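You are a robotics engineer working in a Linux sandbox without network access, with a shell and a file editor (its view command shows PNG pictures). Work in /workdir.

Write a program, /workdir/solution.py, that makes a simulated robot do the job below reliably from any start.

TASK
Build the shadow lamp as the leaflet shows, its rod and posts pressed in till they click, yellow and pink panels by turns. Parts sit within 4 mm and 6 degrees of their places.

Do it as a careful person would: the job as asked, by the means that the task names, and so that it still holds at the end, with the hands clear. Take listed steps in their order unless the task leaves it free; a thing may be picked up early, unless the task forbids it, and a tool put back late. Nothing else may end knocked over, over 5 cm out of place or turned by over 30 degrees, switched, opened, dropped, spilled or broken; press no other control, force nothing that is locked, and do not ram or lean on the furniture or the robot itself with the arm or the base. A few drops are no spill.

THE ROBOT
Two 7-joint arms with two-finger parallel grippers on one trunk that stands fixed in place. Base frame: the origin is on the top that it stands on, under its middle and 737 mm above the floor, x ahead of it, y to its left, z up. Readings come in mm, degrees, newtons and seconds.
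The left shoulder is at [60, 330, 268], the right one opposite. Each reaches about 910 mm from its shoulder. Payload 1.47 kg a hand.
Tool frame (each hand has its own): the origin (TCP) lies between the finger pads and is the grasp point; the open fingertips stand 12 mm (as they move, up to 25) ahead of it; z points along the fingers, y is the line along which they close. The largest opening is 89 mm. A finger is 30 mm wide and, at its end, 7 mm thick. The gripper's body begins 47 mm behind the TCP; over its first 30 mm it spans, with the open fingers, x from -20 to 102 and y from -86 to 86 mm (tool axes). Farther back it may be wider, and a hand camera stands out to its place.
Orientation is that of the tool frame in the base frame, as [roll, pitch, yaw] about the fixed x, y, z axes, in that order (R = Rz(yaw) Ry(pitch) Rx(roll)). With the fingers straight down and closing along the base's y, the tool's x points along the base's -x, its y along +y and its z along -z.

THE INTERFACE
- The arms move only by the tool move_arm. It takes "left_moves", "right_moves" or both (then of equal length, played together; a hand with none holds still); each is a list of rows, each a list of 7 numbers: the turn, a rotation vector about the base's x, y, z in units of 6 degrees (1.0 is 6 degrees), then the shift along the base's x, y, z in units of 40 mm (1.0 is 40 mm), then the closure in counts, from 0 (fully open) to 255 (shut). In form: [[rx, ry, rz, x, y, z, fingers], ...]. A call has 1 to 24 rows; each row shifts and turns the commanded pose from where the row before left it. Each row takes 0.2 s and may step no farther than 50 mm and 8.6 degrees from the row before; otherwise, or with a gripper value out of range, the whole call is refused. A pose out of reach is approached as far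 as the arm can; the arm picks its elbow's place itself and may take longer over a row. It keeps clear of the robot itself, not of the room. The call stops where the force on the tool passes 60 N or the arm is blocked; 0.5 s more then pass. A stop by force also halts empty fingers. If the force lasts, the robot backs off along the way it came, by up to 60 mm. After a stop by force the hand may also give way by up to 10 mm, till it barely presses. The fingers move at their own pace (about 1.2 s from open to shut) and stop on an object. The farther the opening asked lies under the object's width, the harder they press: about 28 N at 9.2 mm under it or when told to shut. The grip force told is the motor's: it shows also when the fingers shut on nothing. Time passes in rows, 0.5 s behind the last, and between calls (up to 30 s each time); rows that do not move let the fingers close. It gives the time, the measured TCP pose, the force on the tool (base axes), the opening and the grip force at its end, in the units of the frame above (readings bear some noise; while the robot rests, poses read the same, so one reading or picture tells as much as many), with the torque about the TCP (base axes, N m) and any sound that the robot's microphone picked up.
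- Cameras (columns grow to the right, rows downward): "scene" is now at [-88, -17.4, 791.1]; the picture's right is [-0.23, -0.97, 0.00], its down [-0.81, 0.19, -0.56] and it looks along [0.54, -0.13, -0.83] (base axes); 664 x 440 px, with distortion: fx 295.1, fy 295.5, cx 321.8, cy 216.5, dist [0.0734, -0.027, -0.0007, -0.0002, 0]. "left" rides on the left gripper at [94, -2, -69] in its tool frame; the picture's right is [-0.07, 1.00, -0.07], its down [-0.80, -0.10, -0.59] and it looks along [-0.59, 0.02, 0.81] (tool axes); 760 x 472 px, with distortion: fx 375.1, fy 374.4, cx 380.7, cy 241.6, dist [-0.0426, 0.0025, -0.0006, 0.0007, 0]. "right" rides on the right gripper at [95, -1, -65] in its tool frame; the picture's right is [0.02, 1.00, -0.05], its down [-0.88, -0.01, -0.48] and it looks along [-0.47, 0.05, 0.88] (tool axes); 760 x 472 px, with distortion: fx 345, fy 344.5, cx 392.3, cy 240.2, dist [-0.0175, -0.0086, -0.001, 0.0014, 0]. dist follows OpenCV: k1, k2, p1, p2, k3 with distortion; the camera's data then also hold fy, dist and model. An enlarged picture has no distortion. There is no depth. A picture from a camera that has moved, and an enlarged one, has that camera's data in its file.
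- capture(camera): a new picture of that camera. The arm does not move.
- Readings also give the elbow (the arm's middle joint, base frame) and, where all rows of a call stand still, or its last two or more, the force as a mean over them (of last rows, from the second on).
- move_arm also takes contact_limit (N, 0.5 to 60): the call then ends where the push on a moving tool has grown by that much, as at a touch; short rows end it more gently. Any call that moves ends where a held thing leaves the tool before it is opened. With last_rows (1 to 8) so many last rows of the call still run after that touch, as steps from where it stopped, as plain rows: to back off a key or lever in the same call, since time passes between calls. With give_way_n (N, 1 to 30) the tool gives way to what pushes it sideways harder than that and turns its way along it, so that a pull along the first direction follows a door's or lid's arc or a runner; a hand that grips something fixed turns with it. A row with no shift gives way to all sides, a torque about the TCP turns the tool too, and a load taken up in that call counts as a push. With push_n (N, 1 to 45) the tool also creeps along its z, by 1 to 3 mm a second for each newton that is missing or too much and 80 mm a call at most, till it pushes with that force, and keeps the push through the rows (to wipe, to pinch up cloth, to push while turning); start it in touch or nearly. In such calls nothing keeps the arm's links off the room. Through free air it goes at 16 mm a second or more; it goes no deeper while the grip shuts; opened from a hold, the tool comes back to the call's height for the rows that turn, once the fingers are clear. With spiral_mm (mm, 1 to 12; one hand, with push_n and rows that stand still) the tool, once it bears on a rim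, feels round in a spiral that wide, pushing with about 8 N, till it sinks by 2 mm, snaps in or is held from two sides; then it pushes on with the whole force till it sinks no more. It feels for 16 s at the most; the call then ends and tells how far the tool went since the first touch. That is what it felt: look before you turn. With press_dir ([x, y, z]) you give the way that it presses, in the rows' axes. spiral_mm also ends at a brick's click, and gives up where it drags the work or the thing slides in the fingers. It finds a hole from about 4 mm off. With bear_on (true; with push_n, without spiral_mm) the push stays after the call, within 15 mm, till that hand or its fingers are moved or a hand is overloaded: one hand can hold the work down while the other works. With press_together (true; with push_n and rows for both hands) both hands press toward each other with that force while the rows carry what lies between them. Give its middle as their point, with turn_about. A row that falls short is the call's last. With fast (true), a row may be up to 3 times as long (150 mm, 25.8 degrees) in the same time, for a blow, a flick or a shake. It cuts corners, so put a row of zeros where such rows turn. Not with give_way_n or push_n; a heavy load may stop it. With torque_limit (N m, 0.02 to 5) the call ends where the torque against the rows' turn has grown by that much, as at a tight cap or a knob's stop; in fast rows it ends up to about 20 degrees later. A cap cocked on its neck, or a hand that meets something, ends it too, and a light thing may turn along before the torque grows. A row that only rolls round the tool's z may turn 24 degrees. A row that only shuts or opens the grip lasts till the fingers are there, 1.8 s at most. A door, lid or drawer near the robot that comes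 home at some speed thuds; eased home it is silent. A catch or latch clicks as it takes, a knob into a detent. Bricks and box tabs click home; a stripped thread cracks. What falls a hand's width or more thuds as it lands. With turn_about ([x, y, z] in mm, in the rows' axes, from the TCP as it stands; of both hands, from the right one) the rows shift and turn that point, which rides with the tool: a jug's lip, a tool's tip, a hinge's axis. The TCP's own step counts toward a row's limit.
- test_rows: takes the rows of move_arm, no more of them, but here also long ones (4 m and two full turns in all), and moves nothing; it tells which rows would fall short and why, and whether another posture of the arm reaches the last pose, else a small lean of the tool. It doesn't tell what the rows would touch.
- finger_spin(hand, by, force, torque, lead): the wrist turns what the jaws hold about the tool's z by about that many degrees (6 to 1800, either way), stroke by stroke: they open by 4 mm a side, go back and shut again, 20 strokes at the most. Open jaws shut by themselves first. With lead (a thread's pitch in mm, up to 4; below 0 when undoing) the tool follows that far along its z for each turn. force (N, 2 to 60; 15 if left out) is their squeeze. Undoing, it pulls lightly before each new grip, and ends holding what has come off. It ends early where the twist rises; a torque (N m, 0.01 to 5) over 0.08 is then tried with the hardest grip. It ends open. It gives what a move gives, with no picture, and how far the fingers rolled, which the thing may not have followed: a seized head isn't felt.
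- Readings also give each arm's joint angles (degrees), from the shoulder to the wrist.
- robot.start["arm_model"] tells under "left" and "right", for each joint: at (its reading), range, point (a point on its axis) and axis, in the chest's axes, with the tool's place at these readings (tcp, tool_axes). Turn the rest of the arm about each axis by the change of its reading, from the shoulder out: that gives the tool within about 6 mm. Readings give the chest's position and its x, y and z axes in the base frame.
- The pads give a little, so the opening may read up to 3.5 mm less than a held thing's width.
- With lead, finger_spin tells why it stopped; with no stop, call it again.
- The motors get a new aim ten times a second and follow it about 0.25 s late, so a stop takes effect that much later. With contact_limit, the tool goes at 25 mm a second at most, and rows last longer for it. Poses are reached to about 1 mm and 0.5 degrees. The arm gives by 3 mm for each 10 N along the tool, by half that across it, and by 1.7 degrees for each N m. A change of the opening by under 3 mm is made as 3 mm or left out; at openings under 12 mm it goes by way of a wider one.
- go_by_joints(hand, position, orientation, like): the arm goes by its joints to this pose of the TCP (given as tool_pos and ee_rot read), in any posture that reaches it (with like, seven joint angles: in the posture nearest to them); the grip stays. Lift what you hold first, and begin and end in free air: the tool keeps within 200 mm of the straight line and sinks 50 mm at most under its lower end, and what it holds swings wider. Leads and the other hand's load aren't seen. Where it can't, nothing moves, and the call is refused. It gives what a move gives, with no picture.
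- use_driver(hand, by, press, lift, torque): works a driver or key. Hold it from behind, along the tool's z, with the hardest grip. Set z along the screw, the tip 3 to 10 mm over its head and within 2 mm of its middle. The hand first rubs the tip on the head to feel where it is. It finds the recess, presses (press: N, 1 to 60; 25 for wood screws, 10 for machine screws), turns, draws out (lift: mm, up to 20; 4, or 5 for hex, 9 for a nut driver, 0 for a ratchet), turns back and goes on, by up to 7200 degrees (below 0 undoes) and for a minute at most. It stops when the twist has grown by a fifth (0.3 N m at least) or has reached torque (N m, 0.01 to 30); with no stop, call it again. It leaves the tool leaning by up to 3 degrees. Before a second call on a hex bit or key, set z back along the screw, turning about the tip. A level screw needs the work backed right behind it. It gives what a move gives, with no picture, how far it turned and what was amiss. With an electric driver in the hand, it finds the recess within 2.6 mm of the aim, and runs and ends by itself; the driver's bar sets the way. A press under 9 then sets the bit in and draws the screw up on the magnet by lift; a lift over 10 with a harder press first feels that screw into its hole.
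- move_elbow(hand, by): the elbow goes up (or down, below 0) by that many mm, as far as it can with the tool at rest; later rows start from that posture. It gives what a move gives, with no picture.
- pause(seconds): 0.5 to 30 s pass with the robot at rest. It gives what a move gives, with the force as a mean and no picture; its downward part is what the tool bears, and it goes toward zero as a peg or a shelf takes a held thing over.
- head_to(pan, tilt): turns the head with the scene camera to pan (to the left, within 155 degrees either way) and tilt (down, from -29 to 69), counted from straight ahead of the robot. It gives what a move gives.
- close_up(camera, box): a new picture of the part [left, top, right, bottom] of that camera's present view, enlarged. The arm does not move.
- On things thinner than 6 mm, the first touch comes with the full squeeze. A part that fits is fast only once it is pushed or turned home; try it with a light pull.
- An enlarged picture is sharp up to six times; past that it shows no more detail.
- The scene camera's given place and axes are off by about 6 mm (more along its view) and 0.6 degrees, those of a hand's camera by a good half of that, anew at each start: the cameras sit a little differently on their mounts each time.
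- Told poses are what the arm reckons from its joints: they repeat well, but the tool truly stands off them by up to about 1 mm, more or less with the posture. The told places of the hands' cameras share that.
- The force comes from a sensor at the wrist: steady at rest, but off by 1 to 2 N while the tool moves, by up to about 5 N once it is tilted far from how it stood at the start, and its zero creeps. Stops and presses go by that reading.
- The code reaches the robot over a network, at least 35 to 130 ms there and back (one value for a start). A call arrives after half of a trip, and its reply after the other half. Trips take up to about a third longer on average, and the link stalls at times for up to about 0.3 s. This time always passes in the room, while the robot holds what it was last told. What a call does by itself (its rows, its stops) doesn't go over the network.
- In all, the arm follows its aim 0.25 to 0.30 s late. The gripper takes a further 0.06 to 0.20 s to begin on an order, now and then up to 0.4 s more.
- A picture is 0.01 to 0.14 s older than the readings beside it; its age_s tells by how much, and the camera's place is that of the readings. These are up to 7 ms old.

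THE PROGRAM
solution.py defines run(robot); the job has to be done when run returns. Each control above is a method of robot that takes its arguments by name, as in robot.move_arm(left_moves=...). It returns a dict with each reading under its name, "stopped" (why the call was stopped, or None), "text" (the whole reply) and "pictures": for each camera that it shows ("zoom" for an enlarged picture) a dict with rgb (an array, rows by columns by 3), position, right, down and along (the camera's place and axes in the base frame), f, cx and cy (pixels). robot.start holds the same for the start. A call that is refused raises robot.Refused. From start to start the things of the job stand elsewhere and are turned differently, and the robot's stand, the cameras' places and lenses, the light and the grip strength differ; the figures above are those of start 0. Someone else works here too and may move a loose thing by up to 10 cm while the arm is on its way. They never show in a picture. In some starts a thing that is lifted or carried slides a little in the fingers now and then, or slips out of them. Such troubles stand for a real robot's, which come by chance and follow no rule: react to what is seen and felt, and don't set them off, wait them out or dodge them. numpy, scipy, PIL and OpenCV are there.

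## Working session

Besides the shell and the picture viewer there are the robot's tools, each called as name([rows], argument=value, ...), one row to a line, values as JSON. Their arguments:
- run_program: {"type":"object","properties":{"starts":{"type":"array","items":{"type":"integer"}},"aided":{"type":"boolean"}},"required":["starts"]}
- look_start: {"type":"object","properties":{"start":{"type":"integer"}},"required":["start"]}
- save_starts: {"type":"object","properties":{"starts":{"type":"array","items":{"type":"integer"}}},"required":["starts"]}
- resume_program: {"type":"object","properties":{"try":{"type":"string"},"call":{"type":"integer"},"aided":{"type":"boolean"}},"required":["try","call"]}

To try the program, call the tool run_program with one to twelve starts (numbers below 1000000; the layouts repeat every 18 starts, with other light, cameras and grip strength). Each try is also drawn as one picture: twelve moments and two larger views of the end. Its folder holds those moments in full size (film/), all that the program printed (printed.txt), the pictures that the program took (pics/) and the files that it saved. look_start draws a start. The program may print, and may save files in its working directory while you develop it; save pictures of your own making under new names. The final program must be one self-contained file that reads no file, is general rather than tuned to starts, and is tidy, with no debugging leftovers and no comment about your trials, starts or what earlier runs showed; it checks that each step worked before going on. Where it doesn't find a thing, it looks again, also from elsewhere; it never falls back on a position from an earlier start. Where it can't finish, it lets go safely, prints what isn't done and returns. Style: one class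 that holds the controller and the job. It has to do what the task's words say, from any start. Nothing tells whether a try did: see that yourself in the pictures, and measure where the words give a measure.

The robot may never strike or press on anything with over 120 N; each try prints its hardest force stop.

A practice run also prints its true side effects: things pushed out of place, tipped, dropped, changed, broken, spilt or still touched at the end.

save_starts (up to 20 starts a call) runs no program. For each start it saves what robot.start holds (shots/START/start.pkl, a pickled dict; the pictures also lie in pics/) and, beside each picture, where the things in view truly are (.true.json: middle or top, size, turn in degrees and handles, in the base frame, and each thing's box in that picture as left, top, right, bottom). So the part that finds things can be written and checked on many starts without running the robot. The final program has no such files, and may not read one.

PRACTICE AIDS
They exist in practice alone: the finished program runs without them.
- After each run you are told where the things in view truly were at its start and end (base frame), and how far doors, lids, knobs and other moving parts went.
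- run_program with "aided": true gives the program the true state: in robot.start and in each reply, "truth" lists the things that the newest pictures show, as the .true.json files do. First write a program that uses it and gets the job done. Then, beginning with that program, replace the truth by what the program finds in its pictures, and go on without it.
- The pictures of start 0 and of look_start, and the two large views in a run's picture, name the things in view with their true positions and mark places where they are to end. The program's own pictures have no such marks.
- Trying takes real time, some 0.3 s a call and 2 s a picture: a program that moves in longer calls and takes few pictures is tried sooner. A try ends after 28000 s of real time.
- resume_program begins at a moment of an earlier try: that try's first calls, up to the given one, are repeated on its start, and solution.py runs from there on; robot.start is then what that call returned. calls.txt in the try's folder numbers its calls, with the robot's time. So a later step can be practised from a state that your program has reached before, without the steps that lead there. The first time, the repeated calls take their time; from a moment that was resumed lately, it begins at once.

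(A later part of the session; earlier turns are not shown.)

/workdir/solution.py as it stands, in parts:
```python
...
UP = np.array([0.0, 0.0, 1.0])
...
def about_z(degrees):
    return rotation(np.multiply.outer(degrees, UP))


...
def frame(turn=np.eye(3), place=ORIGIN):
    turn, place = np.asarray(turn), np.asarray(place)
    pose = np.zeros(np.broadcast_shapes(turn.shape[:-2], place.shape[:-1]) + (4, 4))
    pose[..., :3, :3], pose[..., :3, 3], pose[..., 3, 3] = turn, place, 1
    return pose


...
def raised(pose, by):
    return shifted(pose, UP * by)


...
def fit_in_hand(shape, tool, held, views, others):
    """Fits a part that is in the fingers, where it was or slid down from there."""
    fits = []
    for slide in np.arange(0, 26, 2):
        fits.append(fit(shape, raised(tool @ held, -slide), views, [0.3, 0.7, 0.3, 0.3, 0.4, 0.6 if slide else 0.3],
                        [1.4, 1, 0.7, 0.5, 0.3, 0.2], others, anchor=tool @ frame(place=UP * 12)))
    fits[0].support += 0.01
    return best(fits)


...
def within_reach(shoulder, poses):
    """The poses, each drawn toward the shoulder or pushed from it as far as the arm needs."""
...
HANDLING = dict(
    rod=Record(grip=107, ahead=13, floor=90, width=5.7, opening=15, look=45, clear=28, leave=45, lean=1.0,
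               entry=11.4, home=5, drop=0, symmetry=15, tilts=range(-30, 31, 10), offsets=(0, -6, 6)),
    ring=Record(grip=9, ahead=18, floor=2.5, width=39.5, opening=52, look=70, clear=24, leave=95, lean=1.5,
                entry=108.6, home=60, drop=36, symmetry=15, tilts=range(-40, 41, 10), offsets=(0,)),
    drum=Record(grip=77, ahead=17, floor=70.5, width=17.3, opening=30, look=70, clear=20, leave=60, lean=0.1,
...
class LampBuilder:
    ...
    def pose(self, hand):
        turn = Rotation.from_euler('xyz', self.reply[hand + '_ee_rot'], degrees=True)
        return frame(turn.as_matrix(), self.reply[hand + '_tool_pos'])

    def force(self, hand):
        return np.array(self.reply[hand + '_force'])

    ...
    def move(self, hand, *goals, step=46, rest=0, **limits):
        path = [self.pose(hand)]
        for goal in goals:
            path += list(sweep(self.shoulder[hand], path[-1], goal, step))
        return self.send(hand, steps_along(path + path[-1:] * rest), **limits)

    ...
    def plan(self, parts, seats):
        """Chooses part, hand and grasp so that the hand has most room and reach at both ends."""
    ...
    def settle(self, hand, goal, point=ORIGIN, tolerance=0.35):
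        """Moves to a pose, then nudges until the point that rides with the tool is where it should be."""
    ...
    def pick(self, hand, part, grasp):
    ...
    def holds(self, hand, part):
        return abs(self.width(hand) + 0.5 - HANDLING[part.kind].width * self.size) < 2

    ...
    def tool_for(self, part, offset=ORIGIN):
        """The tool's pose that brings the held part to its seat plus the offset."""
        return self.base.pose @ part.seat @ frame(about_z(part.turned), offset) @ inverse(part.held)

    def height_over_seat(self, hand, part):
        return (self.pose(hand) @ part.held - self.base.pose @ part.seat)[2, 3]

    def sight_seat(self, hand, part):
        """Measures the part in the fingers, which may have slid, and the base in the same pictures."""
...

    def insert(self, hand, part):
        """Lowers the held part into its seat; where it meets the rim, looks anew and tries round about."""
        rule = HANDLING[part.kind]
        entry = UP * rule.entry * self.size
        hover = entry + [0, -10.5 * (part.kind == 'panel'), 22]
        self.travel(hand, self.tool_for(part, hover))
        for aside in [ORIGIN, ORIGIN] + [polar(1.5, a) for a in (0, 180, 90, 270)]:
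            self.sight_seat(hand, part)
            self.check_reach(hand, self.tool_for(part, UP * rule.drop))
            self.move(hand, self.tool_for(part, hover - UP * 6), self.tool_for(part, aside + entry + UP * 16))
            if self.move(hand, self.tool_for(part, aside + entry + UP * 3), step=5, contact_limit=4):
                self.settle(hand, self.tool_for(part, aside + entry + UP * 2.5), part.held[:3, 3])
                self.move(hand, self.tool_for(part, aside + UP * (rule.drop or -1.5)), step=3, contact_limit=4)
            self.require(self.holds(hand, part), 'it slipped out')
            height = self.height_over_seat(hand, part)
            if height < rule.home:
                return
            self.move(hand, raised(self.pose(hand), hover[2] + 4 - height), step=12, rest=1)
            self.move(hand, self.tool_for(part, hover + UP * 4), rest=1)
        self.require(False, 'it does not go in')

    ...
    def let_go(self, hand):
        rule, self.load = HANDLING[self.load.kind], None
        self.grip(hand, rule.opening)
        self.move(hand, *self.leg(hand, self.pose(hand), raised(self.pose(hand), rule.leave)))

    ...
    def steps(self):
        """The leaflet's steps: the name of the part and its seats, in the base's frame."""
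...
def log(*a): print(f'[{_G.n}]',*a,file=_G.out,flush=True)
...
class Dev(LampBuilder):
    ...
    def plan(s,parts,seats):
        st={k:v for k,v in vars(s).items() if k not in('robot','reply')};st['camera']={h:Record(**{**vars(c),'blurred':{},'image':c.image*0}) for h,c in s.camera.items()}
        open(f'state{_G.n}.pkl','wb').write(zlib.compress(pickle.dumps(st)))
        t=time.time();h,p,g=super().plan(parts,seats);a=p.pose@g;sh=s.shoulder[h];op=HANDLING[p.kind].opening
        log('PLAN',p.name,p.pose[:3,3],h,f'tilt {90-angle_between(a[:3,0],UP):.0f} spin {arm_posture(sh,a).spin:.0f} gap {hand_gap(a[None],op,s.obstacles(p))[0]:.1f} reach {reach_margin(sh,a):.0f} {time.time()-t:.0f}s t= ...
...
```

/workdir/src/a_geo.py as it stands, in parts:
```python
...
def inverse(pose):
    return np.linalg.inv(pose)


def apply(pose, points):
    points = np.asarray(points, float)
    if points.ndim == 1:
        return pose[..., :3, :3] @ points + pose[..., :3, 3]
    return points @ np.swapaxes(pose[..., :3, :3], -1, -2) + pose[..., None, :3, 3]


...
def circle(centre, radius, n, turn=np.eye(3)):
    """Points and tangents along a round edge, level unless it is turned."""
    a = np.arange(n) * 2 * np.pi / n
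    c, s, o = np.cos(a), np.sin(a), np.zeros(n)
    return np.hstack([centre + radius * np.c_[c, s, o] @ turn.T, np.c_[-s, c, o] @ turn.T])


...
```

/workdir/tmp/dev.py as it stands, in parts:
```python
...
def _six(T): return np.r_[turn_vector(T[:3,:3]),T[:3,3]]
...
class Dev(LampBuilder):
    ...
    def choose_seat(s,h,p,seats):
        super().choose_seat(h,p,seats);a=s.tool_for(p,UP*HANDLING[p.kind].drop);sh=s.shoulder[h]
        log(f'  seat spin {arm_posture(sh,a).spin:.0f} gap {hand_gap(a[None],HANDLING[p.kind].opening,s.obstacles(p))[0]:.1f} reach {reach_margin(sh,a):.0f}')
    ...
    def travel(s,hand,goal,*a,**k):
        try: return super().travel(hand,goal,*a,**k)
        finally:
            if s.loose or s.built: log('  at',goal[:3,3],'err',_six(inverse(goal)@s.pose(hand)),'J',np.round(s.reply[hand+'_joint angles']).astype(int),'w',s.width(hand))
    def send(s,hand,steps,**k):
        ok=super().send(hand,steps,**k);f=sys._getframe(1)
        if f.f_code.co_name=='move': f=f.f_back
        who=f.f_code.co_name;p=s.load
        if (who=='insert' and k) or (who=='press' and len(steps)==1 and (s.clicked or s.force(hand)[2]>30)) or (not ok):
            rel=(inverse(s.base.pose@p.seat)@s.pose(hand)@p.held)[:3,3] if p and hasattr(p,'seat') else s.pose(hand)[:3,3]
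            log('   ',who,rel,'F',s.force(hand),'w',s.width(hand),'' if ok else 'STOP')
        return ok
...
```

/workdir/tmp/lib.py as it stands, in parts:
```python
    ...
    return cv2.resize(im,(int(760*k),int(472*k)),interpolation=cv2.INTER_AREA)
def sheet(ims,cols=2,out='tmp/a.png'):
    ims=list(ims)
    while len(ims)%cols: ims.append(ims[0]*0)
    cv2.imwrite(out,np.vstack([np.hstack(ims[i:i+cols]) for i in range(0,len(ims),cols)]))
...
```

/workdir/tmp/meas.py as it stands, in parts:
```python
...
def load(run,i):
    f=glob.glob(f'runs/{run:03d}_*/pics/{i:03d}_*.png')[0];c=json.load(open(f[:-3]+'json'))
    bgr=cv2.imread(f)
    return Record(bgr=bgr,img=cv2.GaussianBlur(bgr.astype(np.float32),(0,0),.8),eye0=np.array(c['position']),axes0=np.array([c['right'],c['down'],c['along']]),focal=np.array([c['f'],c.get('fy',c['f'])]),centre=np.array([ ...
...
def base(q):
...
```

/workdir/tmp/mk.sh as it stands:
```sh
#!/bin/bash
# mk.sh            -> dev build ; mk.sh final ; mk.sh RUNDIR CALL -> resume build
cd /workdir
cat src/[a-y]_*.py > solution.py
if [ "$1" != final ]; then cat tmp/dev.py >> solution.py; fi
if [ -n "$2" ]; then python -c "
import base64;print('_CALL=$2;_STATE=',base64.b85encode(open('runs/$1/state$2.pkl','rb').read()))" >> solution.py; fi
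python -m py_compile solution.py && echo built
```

```bash
cd /workdir && for s in 0 1 2 3; do echo "== $s"; grep -E "FAIL|SLID|REFUSED|  ev .*(stopped|thud)" runs/014_start$s/log.txt | cut -c1-170; done; echo; awk '/PLAN yellow/{n++} n>=1' runs/014_start0/log.txt | cut -c1-140 | head -42; echo; awk '/PLAN yellow/{n++} n>=1' runs/014_start2/log.txt | cut -c1-170 | head -22
```

```text
== 0
[559] FAIL it does not go in
[561]   SLID panel [-2.2 -0.7  2.8] tilt 17
[618]   SLID panel [-1.7  0.3  5.2] tilt 1
[647] FAIL it does not go in
[658]   SLID panel [1.4 0.5 5. ] tilt 27
[739] FAIL it does not go in
[739] FAIL yellow panel: it does not go in
== 1
[89]   ev stopped in row 5 (left hand): the force on the tool changed by as much as was asked; the commanded pose now li | snap
[588]   SLID panel [1.7 0.1 6.2] tilt 1
== 2
[444]   ev stopped in row 5 (right hand): the held thing left the tool; the commanded pose is now the measured one | None
[444] FAIL the arm was stopped on its way
[488] FAIL it was not found
[534] FAIL it was not found
[534] FAIL yellow panel: it was not found
== 3
[636]   SLID panel [-2.7 -1.4  4.7] tilt 2
[691] FAIL the fingers missed it

[441] PLAN yellow panel [ 688.7 -115.     3.1] right tilt 5 spin -20 gap 39.7 reach 72 1s t=551 real=665
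[445]   at [ 679.5 -150.1  189.1] err [ 0.1 -0.2 -0.1 -0.1 -0.4  0.7] J [20 33 -5 80  1 63 15] w 14.7
[446]   fit sight_part panel sup 0.70 n 153 strain 1.1 d [-0.  -0.1 -0.3 -0.7  0.2 -0.1] est-true [-0.4  0.2 -0.8] tilt 0.4/0
[459]   seat spin -21 gap 4.5 reach 107
[460]   at [ 492.6 -129.5  181.6] err [ 0.4 -0.2 -0.1 -0.3  0.1 -0.3] J [ 28   1  -2 125  -2  49  20] w 3.6
[463]   fit hand panel sup 0.78 n 140 strain 1.5 d [-0.1 -0.1 -0.1 -0.3 -0.1  0.2] est-true [ 0.  -0.2 -1.3] tilt 0.4/1
[463]   fit sight_seat base sup 0.70 n 472 strain 0.6 d [-0.  -0.   0.   0.2 -0.5  0.1] 
[466]     insert [ 0.1  0.  16.7] F [-0.2 -0.2  0.1] w 3.6 
[472]     insert [ 0.6 -0.1 -0.7] F [-0.7  0.1  2. ] w 3.6 
[475]   fit sight_built panel sup 0.66 n 47 strain 1.8 d [ 1.5  1.2  0.6 -0.1  0.3  2.5] est-true [0.6 0.  2.2] tilt 1.9/2
[475] PLAN yellow panel [672.8 -25.8   3. ] right tilt 10 spin -21 gap 26.4 reach 73 0s t=596 real=717
[477]   at [667.4 -61.8 188.9] err [ 0.2 -0.2 -0.   0.  -0.7  0.1] J [28 33 -4 80 -1 57 17] w 14.7
[478]   fit sight_part panel sup 0.69 n 93 strain 1.3 d [ 0.1  0.  -0.  -1.3  0.  -0.4] est-true [-0.6  0.2 -1.3] tilt 0.1/0
[487]   seat spin 33 gap 4.3 reach 99
[489]   at [421.6 -34.4 181.3] err [-0.1 -0.1  0.2  0.4 -0.7 -0.8] J [ 30  -3   7 131   7  44 -34] w 3.6
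[492]   fit hand panel sup 0.72 n 162 strain 3.2 d [ 0.1  0.1 -0.8 -0.2  0.5 -0.2] est-true [ 0.5 -1.4 -1.3] tilt 0.2/0
[492]   fit sight_seat base sup 0.70 n 441 strain 1.0 d [ 0.   0.  -0.1 -0.  -0.3  0.3] 
[495]     insert [-0.  -0.4 16.6] F [-0.4  0.   0.2] w 3.6 
[497]     insert [-0.8  0.1 10.8] F [-0.5 -0.2  0.5] w 3.6 STOP
[502]   fit hand panel sup 0.71 n 136 strain 0.5 d [-0.   0.1  0.  -0.   0.2 -0. ] est-true [ 0.2 -0.8 -1.3] tilt 0.2/0
[502]   fit sight_seat base sup 0.69 n 455 strain 0.5 d [-0.  -0.  -0.  -0.   0.2 -0.2] 
[505]     insert [ 0.7 -1.  16.6] F [-0.2  0.   0.2] w 3.6 
[508]     insert [-0.9  0.7 10.7] F [-0.3  0.   0.7] w 3.6 STOP
[513]   fit hand panel sup 0.69 n 139 strain 2.8 d [-0.  -0.1 -0.  -0.2 -0.4  0.4] est-true [-0.  -0.6 -1.3] tilt 0.3/1
[513]   fit sight_seat base sup 0.70 n 455 strain 0.2 d [ 0.  -0.  -0.  -0.1  0.  -0. ] 
[516]     insert [ 1.4 -0.4 15.8] F [-0.1  0.2  0.4] w 3.6 
[522]     insert [1.4 0.5 9.6] F [-0.7 -0.2  0.5] w 3.6 STOP
[527]   fit hand panel sup 0.74 n 131 strain 2.8 d [ 0.  -0.8 -0.1  0.5  0.5 -0.5] est-true [ 0.7 -0.9 -1.4] tilt 1.0/1
[527]   fit sight_seat base sup 0.68 n 448 strain 0.7 d [-0.  -0.   0.   0.1 -0.   0.2] 
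[530]     insert [-1.4 -0.2 16. ] F [-0.1  0.   0.3] w 3.6 
[533]     insert [-1.5  0.9 10.5] F [-0.2  0.2  0.9] w 3.6 STOP
[538]   fit hand panel sup 0.75 n 145 strain 1.1 d [-0.  -0.   0.   0.3  0.  -0.2] est-true [ 0.8 -0.6 -1. ] tilt 0.3/1
[538]   fit sight_seat base sup 0.69 n 451 strain 0.2 d [-0.   0.   0.   0.2 -0.   0. ] 
[541]     insert [-0.9  2.2 16.4] F [-0.3  0.2  0.1] w 3.6 
[547]     insert [-0.3  0.9 11. ] F [-0.4  0.2  0.6] w 3.6 STOP
[552]   fit hand panel sup 0.72 n 133 strain 0.7 d [-0.  -0.1  0.  -0.2 -0.   0.1] est-true [ 0.7 -0.9 -0.8] tilt 0.0/0
[552]   fit sight_seat base sup 0.69 n 452 strain 0.8 d [-0.  -0.   0.   0.  -0.2 -0.2] 
[555]     insert [ 0.1 -2.1 16.9] F [-0.5 -0.1  0.2] w 3.6 
[557]     insert [-0.1 -1.  12.6] F [-0.4 -0.3  0.7] w 3.6 STOP
[559] FAIL it does not go in
[561]   SLID panel [-2.2 -0.7  2.8] tilt 17
[561]   at [512.   -6.8 382.1] err [-0.  -0.  -0.1  0.4  0.8  0. ] J [ 31  24  10  59  -7 101 -36] w 3.6

[401] PLAN yellow panel [ 705.8 -218.4    3.5] right tilt 5 spin -8 gap 40.0 reach 81 1s t=511 real=606
[405]   at [ 697.7 -253.8  190.7] err [0.1 0.1 0.  0.5 0.5 0.6] J [ 20  33 -18  81  11  63  -2] w 14.8
[406]   fit sight_part panel sup 0.74 n 153 strain 1.1 d [ 0.   0.  -0.2 -0.4  0.2 -0.5] est-true [-0.8  0.8 -0.2] tilt 0.1/0
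[416]   seat spin -17 gap 4.4 reach 107
[417]   at [ 503.5 -194.9  183.2] err [-0.1  0.  -0.2 -0.2  0.3  0.5] J [ 30  -2 -12 128  -2  49  16] w 4.1
[420]   fit hand panel sup 0.80 n 114 strain 3.3 d [-0.   0.1  0.2 -0.4 -1.  -0.5] est-true [-0.8  1.1 -0. ] tilt 0.2/0
[420]   fit sight_seat base sup 0.73 n 453 strain 1.6 d [-0.   0.  -0.1 -0.3 -0.3  0.5] 
[423]     insert [ 0.3  0.8 16.7] F [ 0.   0.3 -0.1] w 4.1 
[429]     insert [ 0.2  0.  -0.8] F [-0.1  0.4  0.3] w 4.1 
[432]   fit sight_built panel sup 0.77 n 35 strain 1.6 d [-0.3  1.2  0.2 -0.  -0.2  2.9] est-true [0.2 1.  3.2] tilt 1.2/0
[432] PLAN yellow panel [697.7 -27.2   3.5] right tilt 15 spin -29 gap 40.0 reach 69 0s t=552 real=658
[434]   at [685.2   7.3 190.5] err [-0.2 -0.2  0.1  0.2 -0.7  0.1] J [ 38  42 -12  68   1  57  27] w 14.8
[435]   fit sight_part panel sup 0.76 n 153 strain 1.6 d [-0.1 -0.1  0.2  0.1  0.1 -0.3] est-true [-1.4  1.   0.1] tilt 0.1/0
[443]   seat spin 40 gap 4.4 reach 93
[444]   ev stopped in row 5 (right hand): the held thing left the tool; the commanded pose is now the measured one | None
[444]     travel [-170.7  188.6  137.5] F [-0.3  0.3 -0.1] w 0.0 STOP
[444] FAIL the arm was stopped on its way
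[444]   at [437.5 -94.7 183.4] err [-15.5   0.2  57.8 196.3 189.2 -53.2] J [ 34  36 -11  62   1  68  24] w 0.0
[447]   at [ 563.3 -110.8  378.6] err [-0.2  0.1  0.1 -0.6 -0.5 -0.4] J [ 28  23  -6  61   2 101  -7] w 12.1
[451]   at [ 502.8 -214.8  378.6] err [ 0.1 -0.  -0.1 -0.2 -1.  -0.2] J [ 17  -4  -4  97   5  86 102] w 12.1
[455]   at [ 443.  -110.4  378.6] err [-0.3 -0.3  0.1 -0.1  0.2  0.2] J [  39   -9   -6  102   -6   84 -116] w 12.1
[459]   at [ 563.1 -180.3  378.6] err [ 0.1  0.3 -0.   0.5  0.7 -0.2] J [16 14 -1 74  4 95 45] w 12.1
```

```bash
cd /workdir && cat > tmp/slid.py <<'E'
exec(open('/workdir/tmp/lib.py').read())
for run in sorted(sum([glob.glob(f'runs/{int(a):03d}_start*') for a in sys.argv[1:]],[])):
    H=pickle.load(open(run+'/marks.pkl','rb'))['hist'];prev=None;out=[];cnt={}
    for n,t,hand,tool,w,kind,T in H:
        if not kind: prev=None;continue
        c=[(np.linalg.norm(apply(inverse(tool),c)[:2]),apply(inverse(tool),c),tl) for nm,c,tl in T if kind in nm]
        if not c: continue
        d,rel,tl=min(c,key=lambda x:x[0])
        if d>50: continue
        if prev is None: cnt[kind]=cnt.get(kind,0)+1
        elif np.linalg.norm(rel-prev[0])>0.9: out.append(f'   [{n}] {kind} d {np.round(rel-prev[0],1)} dt {t-prev[1]:.1f} moved {np.round((tool-prev[2])[:3,3])} w {prev[3]}>{w}')
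        prev=rel,t,tool,w
    print(run,cnt);print('\n'.join(out[:14]))
E
python tmp/slid.py 14; awk -F'[][]' '$2>=672 && $2<=691' runs/014_start3/log.txt | cut -c1-150
```

```text
runs/014_start0 {'rod': 1, 'ring': 1, 'drum': 1, 'post': 6, 'panel': 2}
   [98] rod d [-0.7  0.4 -0.6] dt 1.3 moved [ -0.   1. -12.] w 5.7>5.7
   [103] rod d [ 0.1 -1.  -0. ] dt 1.0 moved [-2. -1. -1.] w 5.7>5.7
   [105] rod d [ 0.4 -0.6  0.8] dt 0.8 moved [ 0. -0. -0.] w 5.7>5.7
   [122] ring d [ 0.1 -1.1 -0.5] dt 4.0 moved [ 42. 167. 138.] w 38.9>38.0
   [134] ring d [-0.6  0.9 -0.1] dt 5.5 moved [  1.   0. -70.] w 38.0>38.0
   [161] drum d [ 0.3 -0.   0.9] dt 1.0 moved [-0. -1. -0.] w 16.8>16.8
   [177] post d [0.8 0.6 0.3] dt 4.9 moved [132. 245.  33.] w 9.2>9.2
   [221] post d [-1.1  0.4 -0.3] dt 5.3 moved [254. 132.  34.] w 9.2>9.2
   [230] post d [-0.1  0.4  0.8] dt 1.0 moved [-1.  1. -0.] w 9.2>9.2
   [320] post d [0.  0.2 1.8] dt 5.5 moved [252. 240.  34.] w 9.2>9.2
   [321] post d [ 0.6 -0.6 -0.7] dt 0.8 moved [ 0. -0.  0.] w 9.2>9.2
   [328] post d [ 0.6 -0.2  0.8] dt 1.0 moved [0. 1. 1.] w 9.2>9.2
   [330] post d [-1.   0.3 -0.1] dt 1.1 moved [ 1. -1. -1.] w 9.2>9.2
   [378] post d [-1.  -0.5  0.2] dt 1.8 moved [  1.  -1. -13.] w 9.2>9.2
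runs/014_start1 {'rod': 1, 'ring': 1, 'drum': 1, 'post': 6, 'panel': 6, 'roof': 1}
   [107] ring d [ 0.5 -0.8  0.3] dt 4.1 moved [-60. 155. 140.] w 39.6>39.6
   [115] ring d [-0.4 -0.1  0.8] dt 1.0 moved [ 1.  1. -1.] w 39.6>39.6
   [116] ring d [ 0.4  0.1 -0.9] dt 1.0 moved [0. 0. 0.] w 39.6>39.6
   [117] ring d [-0.3 -0.   0.9] dt 1.1 moved [-1. -1.  1.] w 39.6>39.6
   [120] ring d [-0.6 -1.   0. ] dt 1.3 moved [-0. -0. -3.] w 39.6>39.6
   [142] drum d [ 1.2  0.2 -0.2] dt 1.2 moved [ -0.  -0. -13.] w 16.4>16.4
   [168] post d [-1.   0.1  0.5] dt 2.0 moved [  1.  -1. -14.] w 9.2>9.2
   [172] post d [ 0.9 -0.2  0.3] dt 1.4 moved [-2.  2.  0.] w 9.2>9.2
   [218] post d [-1.1 -0.1 -0. ] dt 1.9 moved [  0.   0. -12.] w 9.2>9.2
   [220] post d [-0.6 -0.7  0. ] dt 0.9 moved [-0. -0.  0.] w 9.2>9.2
   [221] post d [ 0.9  0.1 -0.1] dt 0.8 moved [ 0.  0. -0.] w 9.2>9.2
   [222] post d [-0.  -1.1  0.2] dt 1.5 moved [ 0. -2.  0.] w 9.2>9.2
   [254] post d [-0.7  0.9  0.8] dt 5.5 moved [ 17. 352.  62.] w 9.2>9.2
   [255] post d [ 0.8 -0.1 -0.4] dt 1.2 moved [  1.  -1. -30.] w 9.2>9.2
runs/014_start2 {'rod': 1, 'ring': 1, 'drum': 1, 'post': 6, 'panel': 2}
   [95] rod d [-0.9  0.  -0.3] dt 1.0 moved [-1.  0. -1.] w 5.6>5.6
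   [171] drum d [ 0.1  1.2 -0.3] dt 1.1 moved [-0. -1. -0.] w 16.8>16.8
   [188] post d [ 0.1  0.6 -1. ] dt 3.7 moved [117. 145.  32.] w 9.2>9.2
   [199] post d [-0.1  0.1  0.9] dt 0.8 moved [-0.  0. -0.] w 9.2>9.2
   [201] post d [ 0.3  0.5 -0.7] dt 2.2 moved [-0.  0.  1.] w 9.2>9.2
   [217] post d [-0.5 -0.3 -0.9] dt 3.9 moved [221.  68.  33.] w 9.5>9.5
   [225] post d [-0.5 -0.8 -0. ] dt 1.0 moved [ 2.  0. -1.] w 9.5>9.5
   [226] post d [ 0.5  0.8 -0.2] dt 1.0 moved [-2. -0.  1.] w 9.5>9.5
   [232] post d [0.8 0.7 0.2] dt 1.4 moved [-1.  1.  0.] w 9.5>9.5
   [263] post d [ 0.9  0.8 -0.5] dt 5.5 moved [297. 166.  34.] w 9.5>9.5
   [269] post d [-0.5  0.2  1.1] dt 1.6 moved [ 1. -0. -6.] w 9.5>9.5
   [270] post d [ 0.3 -0.8 -0.3] dt 1.3 moved [  0.  -0. -14.] w 9.5>9.5
   [271] post d [ 0.1  0.9 -0.4] dt 1.0 moved [-0.  0. -0.] w 9.5>9.5
   [278] post d [-0.6 -0.5  0.7] dt 0.8 moved [ 0. -1. -0.] w 9.5>9.5
runs/014_start3 {'rod': 1, 'ring': 1, 'drum': 1, 'post': 6, 'panel': 6, 'roof': 1}
   [95] rod d [0.5 0.7 0.3] dt 2.0 moved [-2. -0. -7.] w 5.5>5.5
   [103] rod d [ 0.6 -1.   0.2] dt 1.5 moved [-1.  1.  0.] w 5.5>5.5
   [140] ring d [-1.3  0.6 -0.2] dt 4.9 moved [107. 169. 140.] w 38.8>38.8
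   [147] ring d [-0.3  0.   0.9] dt 1.1 moved [0. 1. 0.] w 38.8>38.8
   [166] drum d [-0.6 -0.6  0.5] dt 4.4 moved [-24. 168.  86.] w 16.8>16.8
   [175] drum d [ 0.7  0.5 -0.4] dt 1.1 moved [-1. -1. -0.] w 16.8>16.8
   [197] post d [-0.6 -0.8  1.3] dt 5.4 moved [258. 116.  34.] w 9.2>9.2
   [285] post d [-0.1 -0.1  0.9] dt 3.9 moved [190. 142.  34.] w 9.2>9.2
   [292] post d [ 0.4 -0.8 -0.5] dt 1.1 moved [1. 1. 0.] w 9.2>9.2
   [294] post d [-0.  -0.5  1. ] dt 1.1 moved [ 1. -0. -1.] w 9.2>9.2
   [296] post d [ 0.6  0.3 -0.6] dt 1.1 moved [-1. -1. -1.] w 9.2>9.2
   [329] post d [ 0.7 -0.7 -0.4] dt 3.9 moved [212.  84.  33.] w 9.2>9.2
   [343] post d [-0.1  0.8  0.4] dt 1.5 moved [-0.  1.  0.] w 9.2>9.2
   [370] post d [-0.6 -0.5 -0.6] dt 3.9 moved [228.  63.  32.] w 9.5>9.5
[677]     insert [-0.3 -0.6 -1.1] F [ 0.2 -1.4  2.6] w 4.0 
[680]   fit sight_built panel sup 0.71 n 57 strain 0.6 d [-0.2  0.2 -0.   0.1  0.  -1.1] est-true [ 0.2  0.5 -0.6] tilt 0.2/0
[680] PLAN roof [ 262.1 -130.8    8.3] right tilt 0 spin 9 gap 40.0 reach 22 0s t=844 real=1095
[684]   at [ 262.1 -130.8  153.9] err [-0.3 -0.   0.4  0.1  0.1 -0. ] J [ 52 -33  -7 159  -5  53  -4] w 34.0
[685]   fit sight_part roof sup 0.69 n 388 strain 2.6 d [ 0.1  0.1 -0.1  0.9  0.9  1.1] est-true [0.1 0.1 0. ] tilt 0.1/0
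[691] FAIL the fingers missed it
```

```bash
cd /workdir && sed -i 's/>0.9: out/>1.85: out/' tmp/slid.py && python tmp/slid.py 14; python - <<'E'
import pickle
for s in (1,3):
    H=pickle.load(open(f'runs/014_start{s}/marks.pkl','rb'))['hist']
    print([(h[0],h[4]) for i,h in enumerate(H) if h[0]>672 and h[4]!=H[i-1][4]])
E
awk '/PLAN roof/{n++} n>=1' runs/014_start1/log.txt | cut -c1-140;  awk '/PLAN roof/{n++} n>=2' runs/014_start3/log.txt | cut -c1-140
```

```text
runs/014_start0 {'rod': 1, 'ring': 1, 'drum': 1, 'post': 6, 'panel': 2}
   [561] panel d [-1.2 -0.6  3. ] dt 3.2 moved [ 92.  28. 197.] w 3.6>3.6
   [618] panel d [-2.7 -0.3  5.4] dt 1.2 moved [  1.  -0. -11.] w 3.6>3.6
   [658] panel d [0.6 1.  5.5] dt 3.7 moved [ 13. -43.  -6.] w 3.6>3.6
runs/014_start1 {'rod': 1, 'ring': 1, 'drum': 1, 'post': 6, 'panel': 6, 'roof': 1}
   [588] panel d [1.7 0.1 6.2] dt 5.5 moved [-269.  -20.   34.] w 3.6>3.6
runs/014_start2 {'rod': 1, 'ring': 1, 'drum': 1, 'post': 6, 'panel': 2}

runs/014_start3 {'rod': 1, 'ring': 1, 'drum': 1, 'post': 6, 'panel': 6, 'roof': 1}
   [636] panel d [-2.4 -0.2  4.3] dt 1.9 moved [   0.   -0. -121.] w 4.0>3.5
[(686, 14.8), (689, 34.0), (700, 20.9), (715, 33.6)]
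[(677, 4.0), (678, 14.8), (681, 34.0), (691, 0.0), (693, 12.0), (724, 0.0), (743, 34.0), (757, 20.8), (769, 33.5)]
[688] PLAN roof [ 192.7 -206.7    5.6] left tilt 0 spin 35 gap 24.4 reach 116 0s t=826 real=1084
[692]   at [ 192.7 -206.5  151.2] err [-0.2  0.1 -0.2  0.4 -0.7 -0.4] J [ 73  20   3 104  -1  56  35] w 34.0
[693]   fit sight_part roof sup 0.70 n 388 strain 1.6 d [-0.   0.   0.1  0.2  1.5  0.7] est-true [-0.1 -0.  -0.1] tilt 0.2/0
[701]   seat spin 33 gap 40.0 reach 117
[702]   at [411.5  27.6 251.9] err [-0.2  0.1  0.1 -0.1  0.4 -0.2] J [ 53  -2 -12 115   0  67  33] w 20.9
[705]   fit hand roof sup 0.67 n 599 strain 5.6 d [-0.1  0.   0.1 -0.1 -0.1  1.7] est-true [-0.1  0.3 -0.8] tilt 0.4/0
[705]   fit sight_seat base sup 0.61 n 340 strain 0.6 d [-0.   0.   0.1  0.2  0.1 -0.2] 
[708]     insert [-0.2  0.6 16.6] F [ 0.3 -0.3 -0.4] w 20.9 
[714]     insert [ 0.3 -0.4 -0.5] F [-0.3 -0.1  1.9] w 20.9 
[717]   fit sight_built roof sup 0.70 n 367 strain 0.9 d [-0.1  0.2 -0.   0.3 -0.3 -0.4] est-true [-0.1  0.4 -0.2] tilt 0.2/0
[739] PLAN roof [ 280.7 -105.9    8.1] right tilt 0 spin -52 gap 40.0 reach 52 0s t=933 real=1186
[745]   at [ 280.6 -105.9  153.6] err [-0.1 -0.1  0.1  0.1  0.2 -0.7] J [ 34 -26  11 154   6  51  48] w 34.0
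[746]   fit sight_part roof sup 0.69 n 388 strain 3.2 d [ 0.   0.1 -0.   0.1  0.6  1.5] est-true [-0.2  0.7  0.1] tilt 0.1/0
[758]   seat spin -25 gap 40.0 reach 116
[759]   at [ 511.6 -150.8  254.3] err [ 0.1  0.2 -0.1 -0.6  0.5  0.2] J [ 25   2  -3 111   0  67  25] w 20.8
[762]   fit hand roof sup 0.64 n 577 strain 4.8 d [ 0.2 -0.   0.1  0.3  0.4  1.3] est-true [ 0.8  0.4 -0.5] tilt 0.5/1
[762]   fit sight_seat base sup 0.56 n 394 strain 0.6 d [-0.   0.   0.1  0.7  0.1  0.1] 
[765]     insert [ 0.2  0.1 16.6] F [ 0.3  0.  -0.2] w 20.8 
[768]     insert [ 0.6  0.  -0.1] F [-0.1 -0.2  2.1] w 20.8 
[771]   fit sight_built roof sup 0.73 n 369 strain 1.0 d [ 0.1  0.2 -0.   0.3  0.4 -0.1] est-true [ 0.4 -0.3 -0.3] tilt 0.1/0
```

```bash
cd /workdir && tmp/mk.sh && cat >> solution.py <<'E'


def _assemble(s):
    """grip security: is a carried part lost more often in brisk moves than in gentle ones?"""
    for name,seats in (s.steps()[3],s.steps()[4]):
        s.pick(*s.plan([p for p in s.loose if p.name==name],seats));h=s.busy;home=s.pose(h)
        a=raised(home,175);b=frame(about_z(40)@a[:3,:3],np.r_[s.base.pose[:2,3],a[2,3]]);a=within_reach(s.shoulder[h],a)
        s.move(h,a)
        for step in (14,46,14,46):
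            log('CARRY',name,step);t=s.reply['time_s']
            while s.reply['time_s']-t<50 and s.holds(h,s.load):
                s.move(h,b,step=step,rest=1);s.move(h,a,step=step,rest=1)
        s.move(h,raised(home,175));s.move(h,home);s.move(h,raised(home,-14),step=3,contact_limit=3);s.let_go(h)
Dev.assemble=_assemble
E
```

```text
built
```

run_program(starts=[1,4,7], aided=true)

```text
start 1: the program ran to its end; ended at 606 s after 266 calls; force stops 0; side effects: none; picture: runs/015_start1/film.png
truly, at the start (base frame, mm): white light ring middle [470.0, -126.0, 17.0], turned -130.0 degrees; shadow drum middle [572.0, -11.0, 49.0], turned 70.0 degrees; yellow lamp panel middle [524.0, 185.0, 74.0], turned -126.0 degrees; pink lamp panel middle [453.0, 238.0, 74.0], turned -129.0 degrees; yellow lamp panel middle [514.0, 317.0, 74.0], turned -120.0 degrees; pink lamp panel middle [673.0, 207.0, 74.0], turned -126.0 degrees; yellow lamp panel middle [601.0, 226.0, 74.0], turned -133.0 degrees; pink lamp panel middle [621.0, 95.0, 74.0], turned -133.0 degrees; lamp roof middle [193.0, -205.0, 34.0], turned 138.0 degrees; brass pivot rod middle [357.0, -113.0, 66.0], turned -7.0 degrees; bamboo post middle [323.0, -310.0, 85.0], turned 87.0 degrees; bamboo post middle [352.0, -250.0, 85.0], turned 24.0 degrees; bamboo post middle [393.0, -212.0, 85.0], turned -120.0 degrees; bamboo post middle [292.0, -237.0, 85.0], turned -20.0 degrees; bamboo post middle [329.0, -216.0, 85.0], turned 176.0 degrees; bamboo post middle [347.0, -153.0, 85.0], turned 92.0 degrees
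truly, at the end (base frame, mm): white light ring middle [470.0, -126.0, 17.0], turned -130.0 degrees; shadow drum middle [572.0, -11.0, 49.0], turned 70.0 degrees; yellow lamp panel middle [524.0, 185.0, 74.0], turned -126.0 degrees; pink lamp panel middle [453.0, 238.0, 74.0], turned -129.0 degrees; yellow lamp panel middle [514.0, 317.0, 74.0], turned -120.0 degrees; pink lamp panel middle [673.0, 207.0, 74.0], turned -126.0 degrees; yellow lamp panel middle [569.0, 251.0, 28.0], turned -127.0 degrees; pink lamp panel middle [621.0, 95.0, 74.0], turned -133.0 degrees; lamp roof middle [193.0, -205.0, 34.0], turned 138.0 degrees; brass pivot rod middle [357.0, -113.0, 66.0], turned -7.0 degrees; bamboo post middle [323.0, -310.0, 85.0], turned 87.0 degrees; bamboo post middle [352.0, -250.0, 85.0], turned 24.0 degrees; bamboo post middle [393.0, -212.0, 85.0], turned -120.0 degrees; bamboo post middle [292.0, -237.0, 85.0], turned -20.0 degrees; bamboo post middle [329.0, -216.0, 85.0], turned 176.0 degrees; bamboo post middle [350.0, -152.0, 85.0], turned 97.0 degrees
built 0 fails 0 real 809

start 4: the program ran to its end; ended at 594 s after 239 calls; force stops 0; side effects: none; picture: runs/015_start4/film.png
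truly, at the start (base frame, mm): white light ring middle [664.0, 375.0, 14.0], turned 127.0 degrees; shadow drum middle [640.0, 172.0, 45.0], turned -16.0 degrees; yellow lamp panel middle [377.0, 378.0, 70.0], turned -89.0 degrees; pink lamp panel middle [482.0, 386.0, 70.0], turned -101.0 degrees; yellow lamp panel middle [518.0, 467.0, 70.0], turned 96.0 degrees; pink lamp panel middle [602.0, 366.0, 70.0], turned 78.0 degrees; yellow lamp panel middle [388.0, 482.0, 70.0], turned -92.0 degrees; pink lamp panel middle [612.0, 439.0, 70.0], turned -88.0 degrees; lamp roof middle [422.0, -62.0, 31.0], turned -28.0 degrees; brass pivot rod middle [498.0, 43.0, 62.0], turned 11.0 degrees; bamboo post middle [607.0, -100.0, 80.0], turned 91.0 degrees; bamboo post middle [575.0, -57.0, 80.0], turned 24.0 degrees; bamboo post middle [581.0, -10.0, 80.0], turned 58.0 degrees; bamboo post middle [519.0, -129.0, 80.0], turned -86.0 degrees; bamboo post middle [543.0, -40.0, 80.0], turned 130.0 degrees; bamboo post middle [539.0, -13.0, 80.0], turned -159.0 degrees
truly, at the end (base frame, mm): white light ring middle [664.0, 375.0, 14.0], turned 127.0 degrees; shadow drum middle [640.0, 172.0, 45.0], turned -16.0 degrees; yellow lamp panel middle [377.0, 378.0, 70.0], turned -89.0 degrees; pink lamp panel middle [482.0, 386.0, 70.0], turned -101.0 degrees; yellow lamp panel middle [518.0, 467.0, 70.0], turned 96.0 degrees; pink lamp panel middle [602.0, 366.0, 70.0], turned 78.0 degrees; yellow lamp panel middle [445.0, 480.0, 25.0], turned -93.0 degrees; pink lamp panel middle [612.0, 439.0, 70.0], turned -88.0 degrees; lamp roof middle [422.0, -62.0, 31.0], turned -28.0 degrees; brass pivot rod middle [498.0, 43.0, 62.0], turned 11.0 degrees; bamboo post middle [607.0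, -100.0, 80.0], turned 91.0 degrees; bamboo post middle [575.0, -57.0, 80.0], turned 24.0 degrees; bamboo post middle [581.0, -10.0, 80.0], turned 58.0 degrees; bamboo post middle [492.0, -283.0, -2.0], turned -65.0 degrees; bamboo post middle [543.0, -40.0, 80.0], turned 130.0 degrees; bamboo post middle [539.0, -13.0, 80.0], turned -159.0 degrees
built 0 fails 0 real 804

start 7: the program ran to its end; ended at 583 s after 270 calls; force stops 0; side effects: sl panel0 was dropped, not set down; picture: runs/015_start7/film.png
truly, at the start (base frame, mm): white light ring middle [465.0, -112.0, 22.0], turned -106.0 degrees; shadow drum middle [552.0, -13.0, 55.0], turned -123.0 degrees; yellow lamp panel middle [474.0, 275.0, 81.0], turned -147.0 degrees; pink lamp panel middle [574.0, 185.0, 81.0], turned -144.0 degrees; yellow lamp panel middle [628.0, 150.0, 81.0], turned -134.0 degrees; pink lamp panel middle [557.0, 337.0, 81.0], turned -142.0 degrees; yellow lamp panel middle [695.0, 205.0, 81.0], turned -139.0 degrees; pink lamp panel middle [651.0, 250.0, 81.0], turned -130.0 degrees; lamp roof middle [158.0, -110.0, 39.0], turned 96.0 degrees; brass pivot rod middle [349.0, -61.0, 72.0], turned -42.0 degrees; bamboo post middle [253.0, -261.0, 92.0], turned 135.0 degrees; bamboo post middle [326.0, -184.0, 92.0], turned 52.0 degrees; bamboo post middle [371.0, -167.0, 92.0], turned -172.0 degrees; bamboo post middle [225.0, -231.0, 92.0], turned 80.0 degrees; bamboo post middle [292.0, -151.0, 92.0], turned -114.0 degrees; bamboo post middle [352.0, -109.0, 92.0], turned -38.0 degrees
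truly, at the end (base frame, mm): white light ring middle [465.0, -112.0, 22.0], turned -106.0 degrees; shadow drum middle [552.0, -13.0, 55.0], turned -123.0 degrees; yellow lamp panel middle [350.0, 238.0, 22.0], turned -48.0 degrees; pink lamp panel middle [574.0, 185.0, 81.0], turned -144.0 degrees; yellow lamp panel middle [628.0, 150.0, 81.0], turned -134.0 degrees; pink lamp panel middle [557.0, 337.0, 81.0], turned -142.0 degrees; yellow lamp panel middle [695.0, 205.0, 81.0], turned -139.0 degrees; pink lamp panel middle [651.0, 250.0, 81.0], turned -130.0 degrees; lamp roof middle [158.0, -110.0, 39.0], turned 96.0 degrees; brass pivot rod middle [349.0, -61.0, 72.0], turned -42.0 degrees; bamboo post middle [253.0, -261.0, 92.0], turned 135.0 degrees; bamboo post middle [326.0, -184.0, 92.0], turned 52.0 degrees; bamboo post middle [371.0, -167.0, 92.0], turned -172.0 degrees; bamboo post middle [225.0, -231.0, 92.0], turned 80.0 degrees; bamboo post middle [292.0, -151.0, 92.0], turned -114.0 degrees; bamboo post middle [352.0, -109.0, 92.0], turned -33.0 degrees
built 0 fails 0 real 763
```

```bash
cd /workdir && for d in runs/015_*; do echo "== $d"; grep -E "FAIL|SLID|CARRY|REFUSED|  ev .*(stopped|thud)" $d/log.txt | cut -c1-110; done
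```

```text
== runs/015_start1
[81] CARRY post 14
[95] CARRY post 46
[100]   SLID post [ 0.2 -0.2  3. ] tilt 0
[121]   SLID post [-0.2 -0.1  2.7] tilt 1
[123] CARRY post 14
[137] CARRY post 46
[150]   SLID post [-0.8  0.2  2.5] tilt 0
[185] CARRY yellow panel 14
[186]   SLID panel [0.5 0.1 3.7] tilt 1
[197] CARRY yellow panel 46
[202]   SLID panel [-0.7 -0.2  3.6] tilt 1
[221] CARRY yellow panel 14
[232]   SLID panel [0.5 0.2 6.7] tilt 1
[233] CARRY yellow panel 46
[245]   SLID panel [-0.2  0.1  2.8] tilt 0
== runs/015_start4
[84] CARRY post 14
[94] CARRY post 46
[114] CARRY post 14
[124] CARRY post 46
[170] CARRY yellow panel 14
[180] CARRY yellow panel 46
[202] CARRY yellow panel 14
[212] CARRY yellow panel 46
== runs/015_start7
[84] CARRY post 14
[98] CARRY post 46
[118]   SLID post [-0.1  0.5  2.5] tilt 0
[126] CARRY post 14
[140] CARRY post 46
[187] CARRY yellow panel 14
[201] CARRY yellow panel 46
[213]   SLID panel [0.  0.7 6.2] tilt 1
[214]   SLID panel [-0.1 -0.3  4.5] tilt 0
[229] CARRY yellow panel 14
[241]   SLID panel [0.1 0.3 4.9] tilt 0
[243] CARRY yellow panel 46
[251]   SLID panel [ 0.5 -0.   3.1] tilt 0
[258]   SLID panel [-1.6 -0.8  5.2] tilt 1
[263]   ev stopped in row 6 (left hand): the held thing left the tool; the commanded pose is now the measured 
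```

```bash
cd /workdir && cat > tmp/t9.py <<'E'
exec(open('/workdir/tmp/lib.py').read())
import matplotlib
E
python - <<'E'
exec(open('/workdir/tmp/lib.py').read())
im=np.full((600,1400,3),255,np.uint8)
for k,run in enumerate(sorted(glob.glob('runs/015_start*'))):
    H=pickle.load(open(run+'/marks.pkl','rb'))['hist'];prev=None;P=[]
    for n,t,hand,tool,w,kind,T in H:
        if not kind: prev=None;continue
        c=[apply(inverse(tool),c) for nm,c,tl in T if kind in nm]
        rel=min(c,key=lambda x:np.hypot(x[0],x[1]))
        if prev is None: prev=rel
        cv2.circle(im,(int((t-100)*2.7),int(30+(rel-prev)[2]*18)),3,[(0,0,255),(0,160,0),(255,0,0)][k],-1)
for z in range(0,31,5): cv2.putText(im,str(z),(0,35+z*18),0,.5,(0,0,0))
cv2.imwrite('tmp/a.png',im)
E
```

```text
(no output)
```

View /workdir/tmp/a.png

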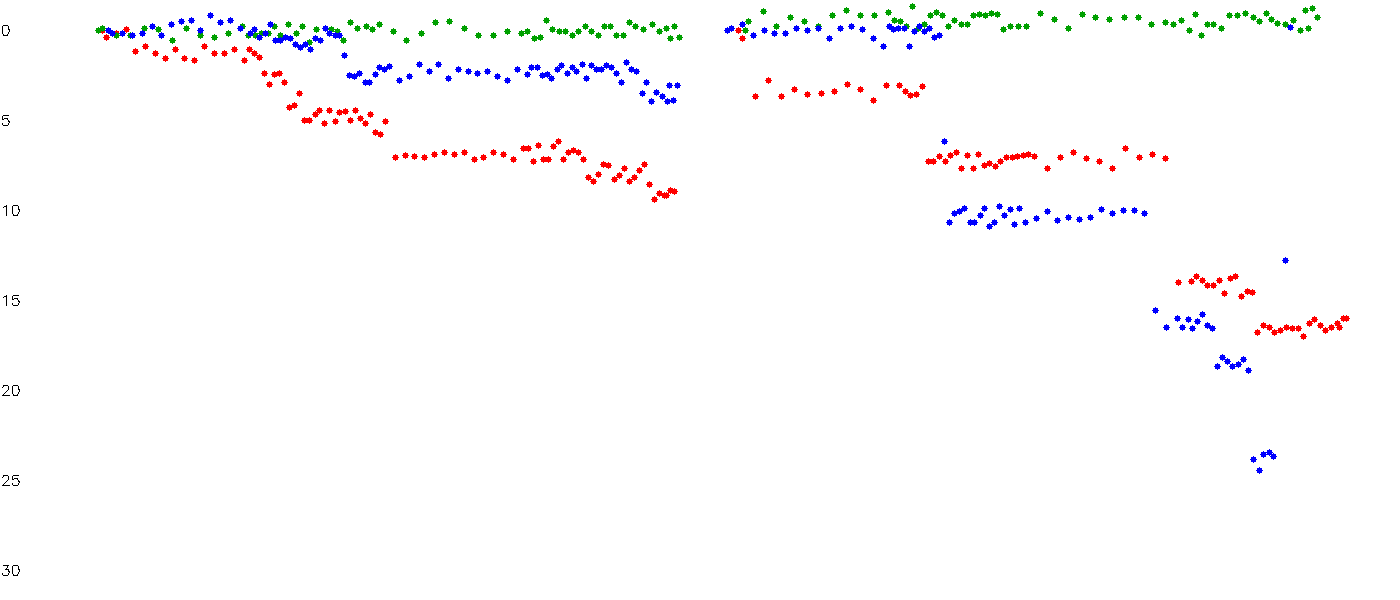

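```bash
cd /workdir && cat > tmp/ed.py <<'E'
class Ed:
    def __init__(s,f): s.f=f if '/' in f else __import__('glob').glob(f'/workdir/src/{f}_*.py')[0];s.s=open(s.f).read()
    def rep(s,a,b):
        assert s.s.count(a)==1,(s.s.count(a),a)
        s.s=s.s.replace(a,b);return s.save()
    def span(s,a,z,b):
        assert s.s.count(a)==1,(s.s.count(a),a)
        i=s.s.index(a);j=s.s.index(z,i+1) if z else len(s.s);s.s=s.s[:i]+b+s.s[j:];return s.save()
    def save(s): open(s.f,'w').write(s.s);return s
E
python - <<'E'
exec(open('tmp/ed.py').read())
e=Ed('p')
e.rep("""                self.move(hand, self.tool_for(part, aside + UP * (rule.drop or -1.5)), step=3, contact_limit=4)
""","""                self.lower(hand, part, aside)
""")
e.rep("    def insert(self",'''    def lower(self, hand, part, aside):
        """Lowers the held part from its seat's rim; if it jams just inside, rocks it to and fro."""
        rule = HANDLING[part.kind]
        depth = rule.drop or -1.5
        self.move(hand, self.tool_for(part, aside + UP * depth), step=3, contact_limit=4)
        for way in (1, -1, -1, 1):
            height = self.height_over_seat(hand, part)
            if not rule.home < height < rule.entry * self.size - 0.3:
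                break
            self.send(hand, [[0, 0, 0, 0, 0, -1.5]] + [[0, 0, 0.25 * way, 0, 0, -0.3]] * 6, contact_limit=8)
            self.move(hand, raised(self.pose(hand), depth - self.height_over_seat(hand, part)), step=3,
                      contact_limit=4)

    def insert(self''')
Ed('c').rep("[0.3, 0.7, 0.3, 0.3, 0.4, 0.6 if slide else 0.3]","[0.3, 0.7, 0.05, 0.3, 0.4, 0.6 if slide else 0.3]")
Ed('tmp/dev.py').rep("(who=='insert' and k)","who=='lower'")
E
tmp/mk.sh && cat >> solution.py <<'E'


def _assemble(s):
    name,seats=s.steps()[4]
    s.pick(*s.plan([p for p in s.loose if p.name==name],seats));h=s.busy;p=s.load;s.choose_seat(h,p,seats);t0=p.turned
    entry=UP*13.3*s.size;hover=entry+[0,-10.5,22];s.travel(h,s.tool_for(p,hover))
    for yaw,dx,dy in [(0,0,0),(.5,0,0),(-.5,0,0),(1,0,0),(-1,0,0),(1.5,0,0),(-1.5,0,0),(.7,0,1),(-.7,0,-1),(0,0,1.5),(0,0,-1.5),(0,1,0),(0,-1,0),(0,2,0),(0,-2,0)]:
        p.turned=t0;s.move(h,s.tool_for(p,hover),rest=1);s.sight_seat(h,p);p.turned=t0+yaw;a=np.array([dx,dy,0])
        s.move(h,s.tool_for(p,a+entry+UP*16));s.settle(h,s.tool_for(p,a+entry+UP*2.5),p.held[:3,3])
        e=_six(s.pose(h)@p.held@inverse(s.base.pose@p.seat@frame(about_z(t0))))[2];n=_G.n
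        s.lower(h,p,a);log('TRY',yaw,dx,dy,f'yaw {e:.2f} height {s.height_over_seat(h,p):.1f} calls',_G.n-n,s.force(h))
        s.move(h,raised(s.pose(h),36-s.height_over_seat(h,p)),step=8)
Dev.assemble=_assemble
E
```

```text
built
```

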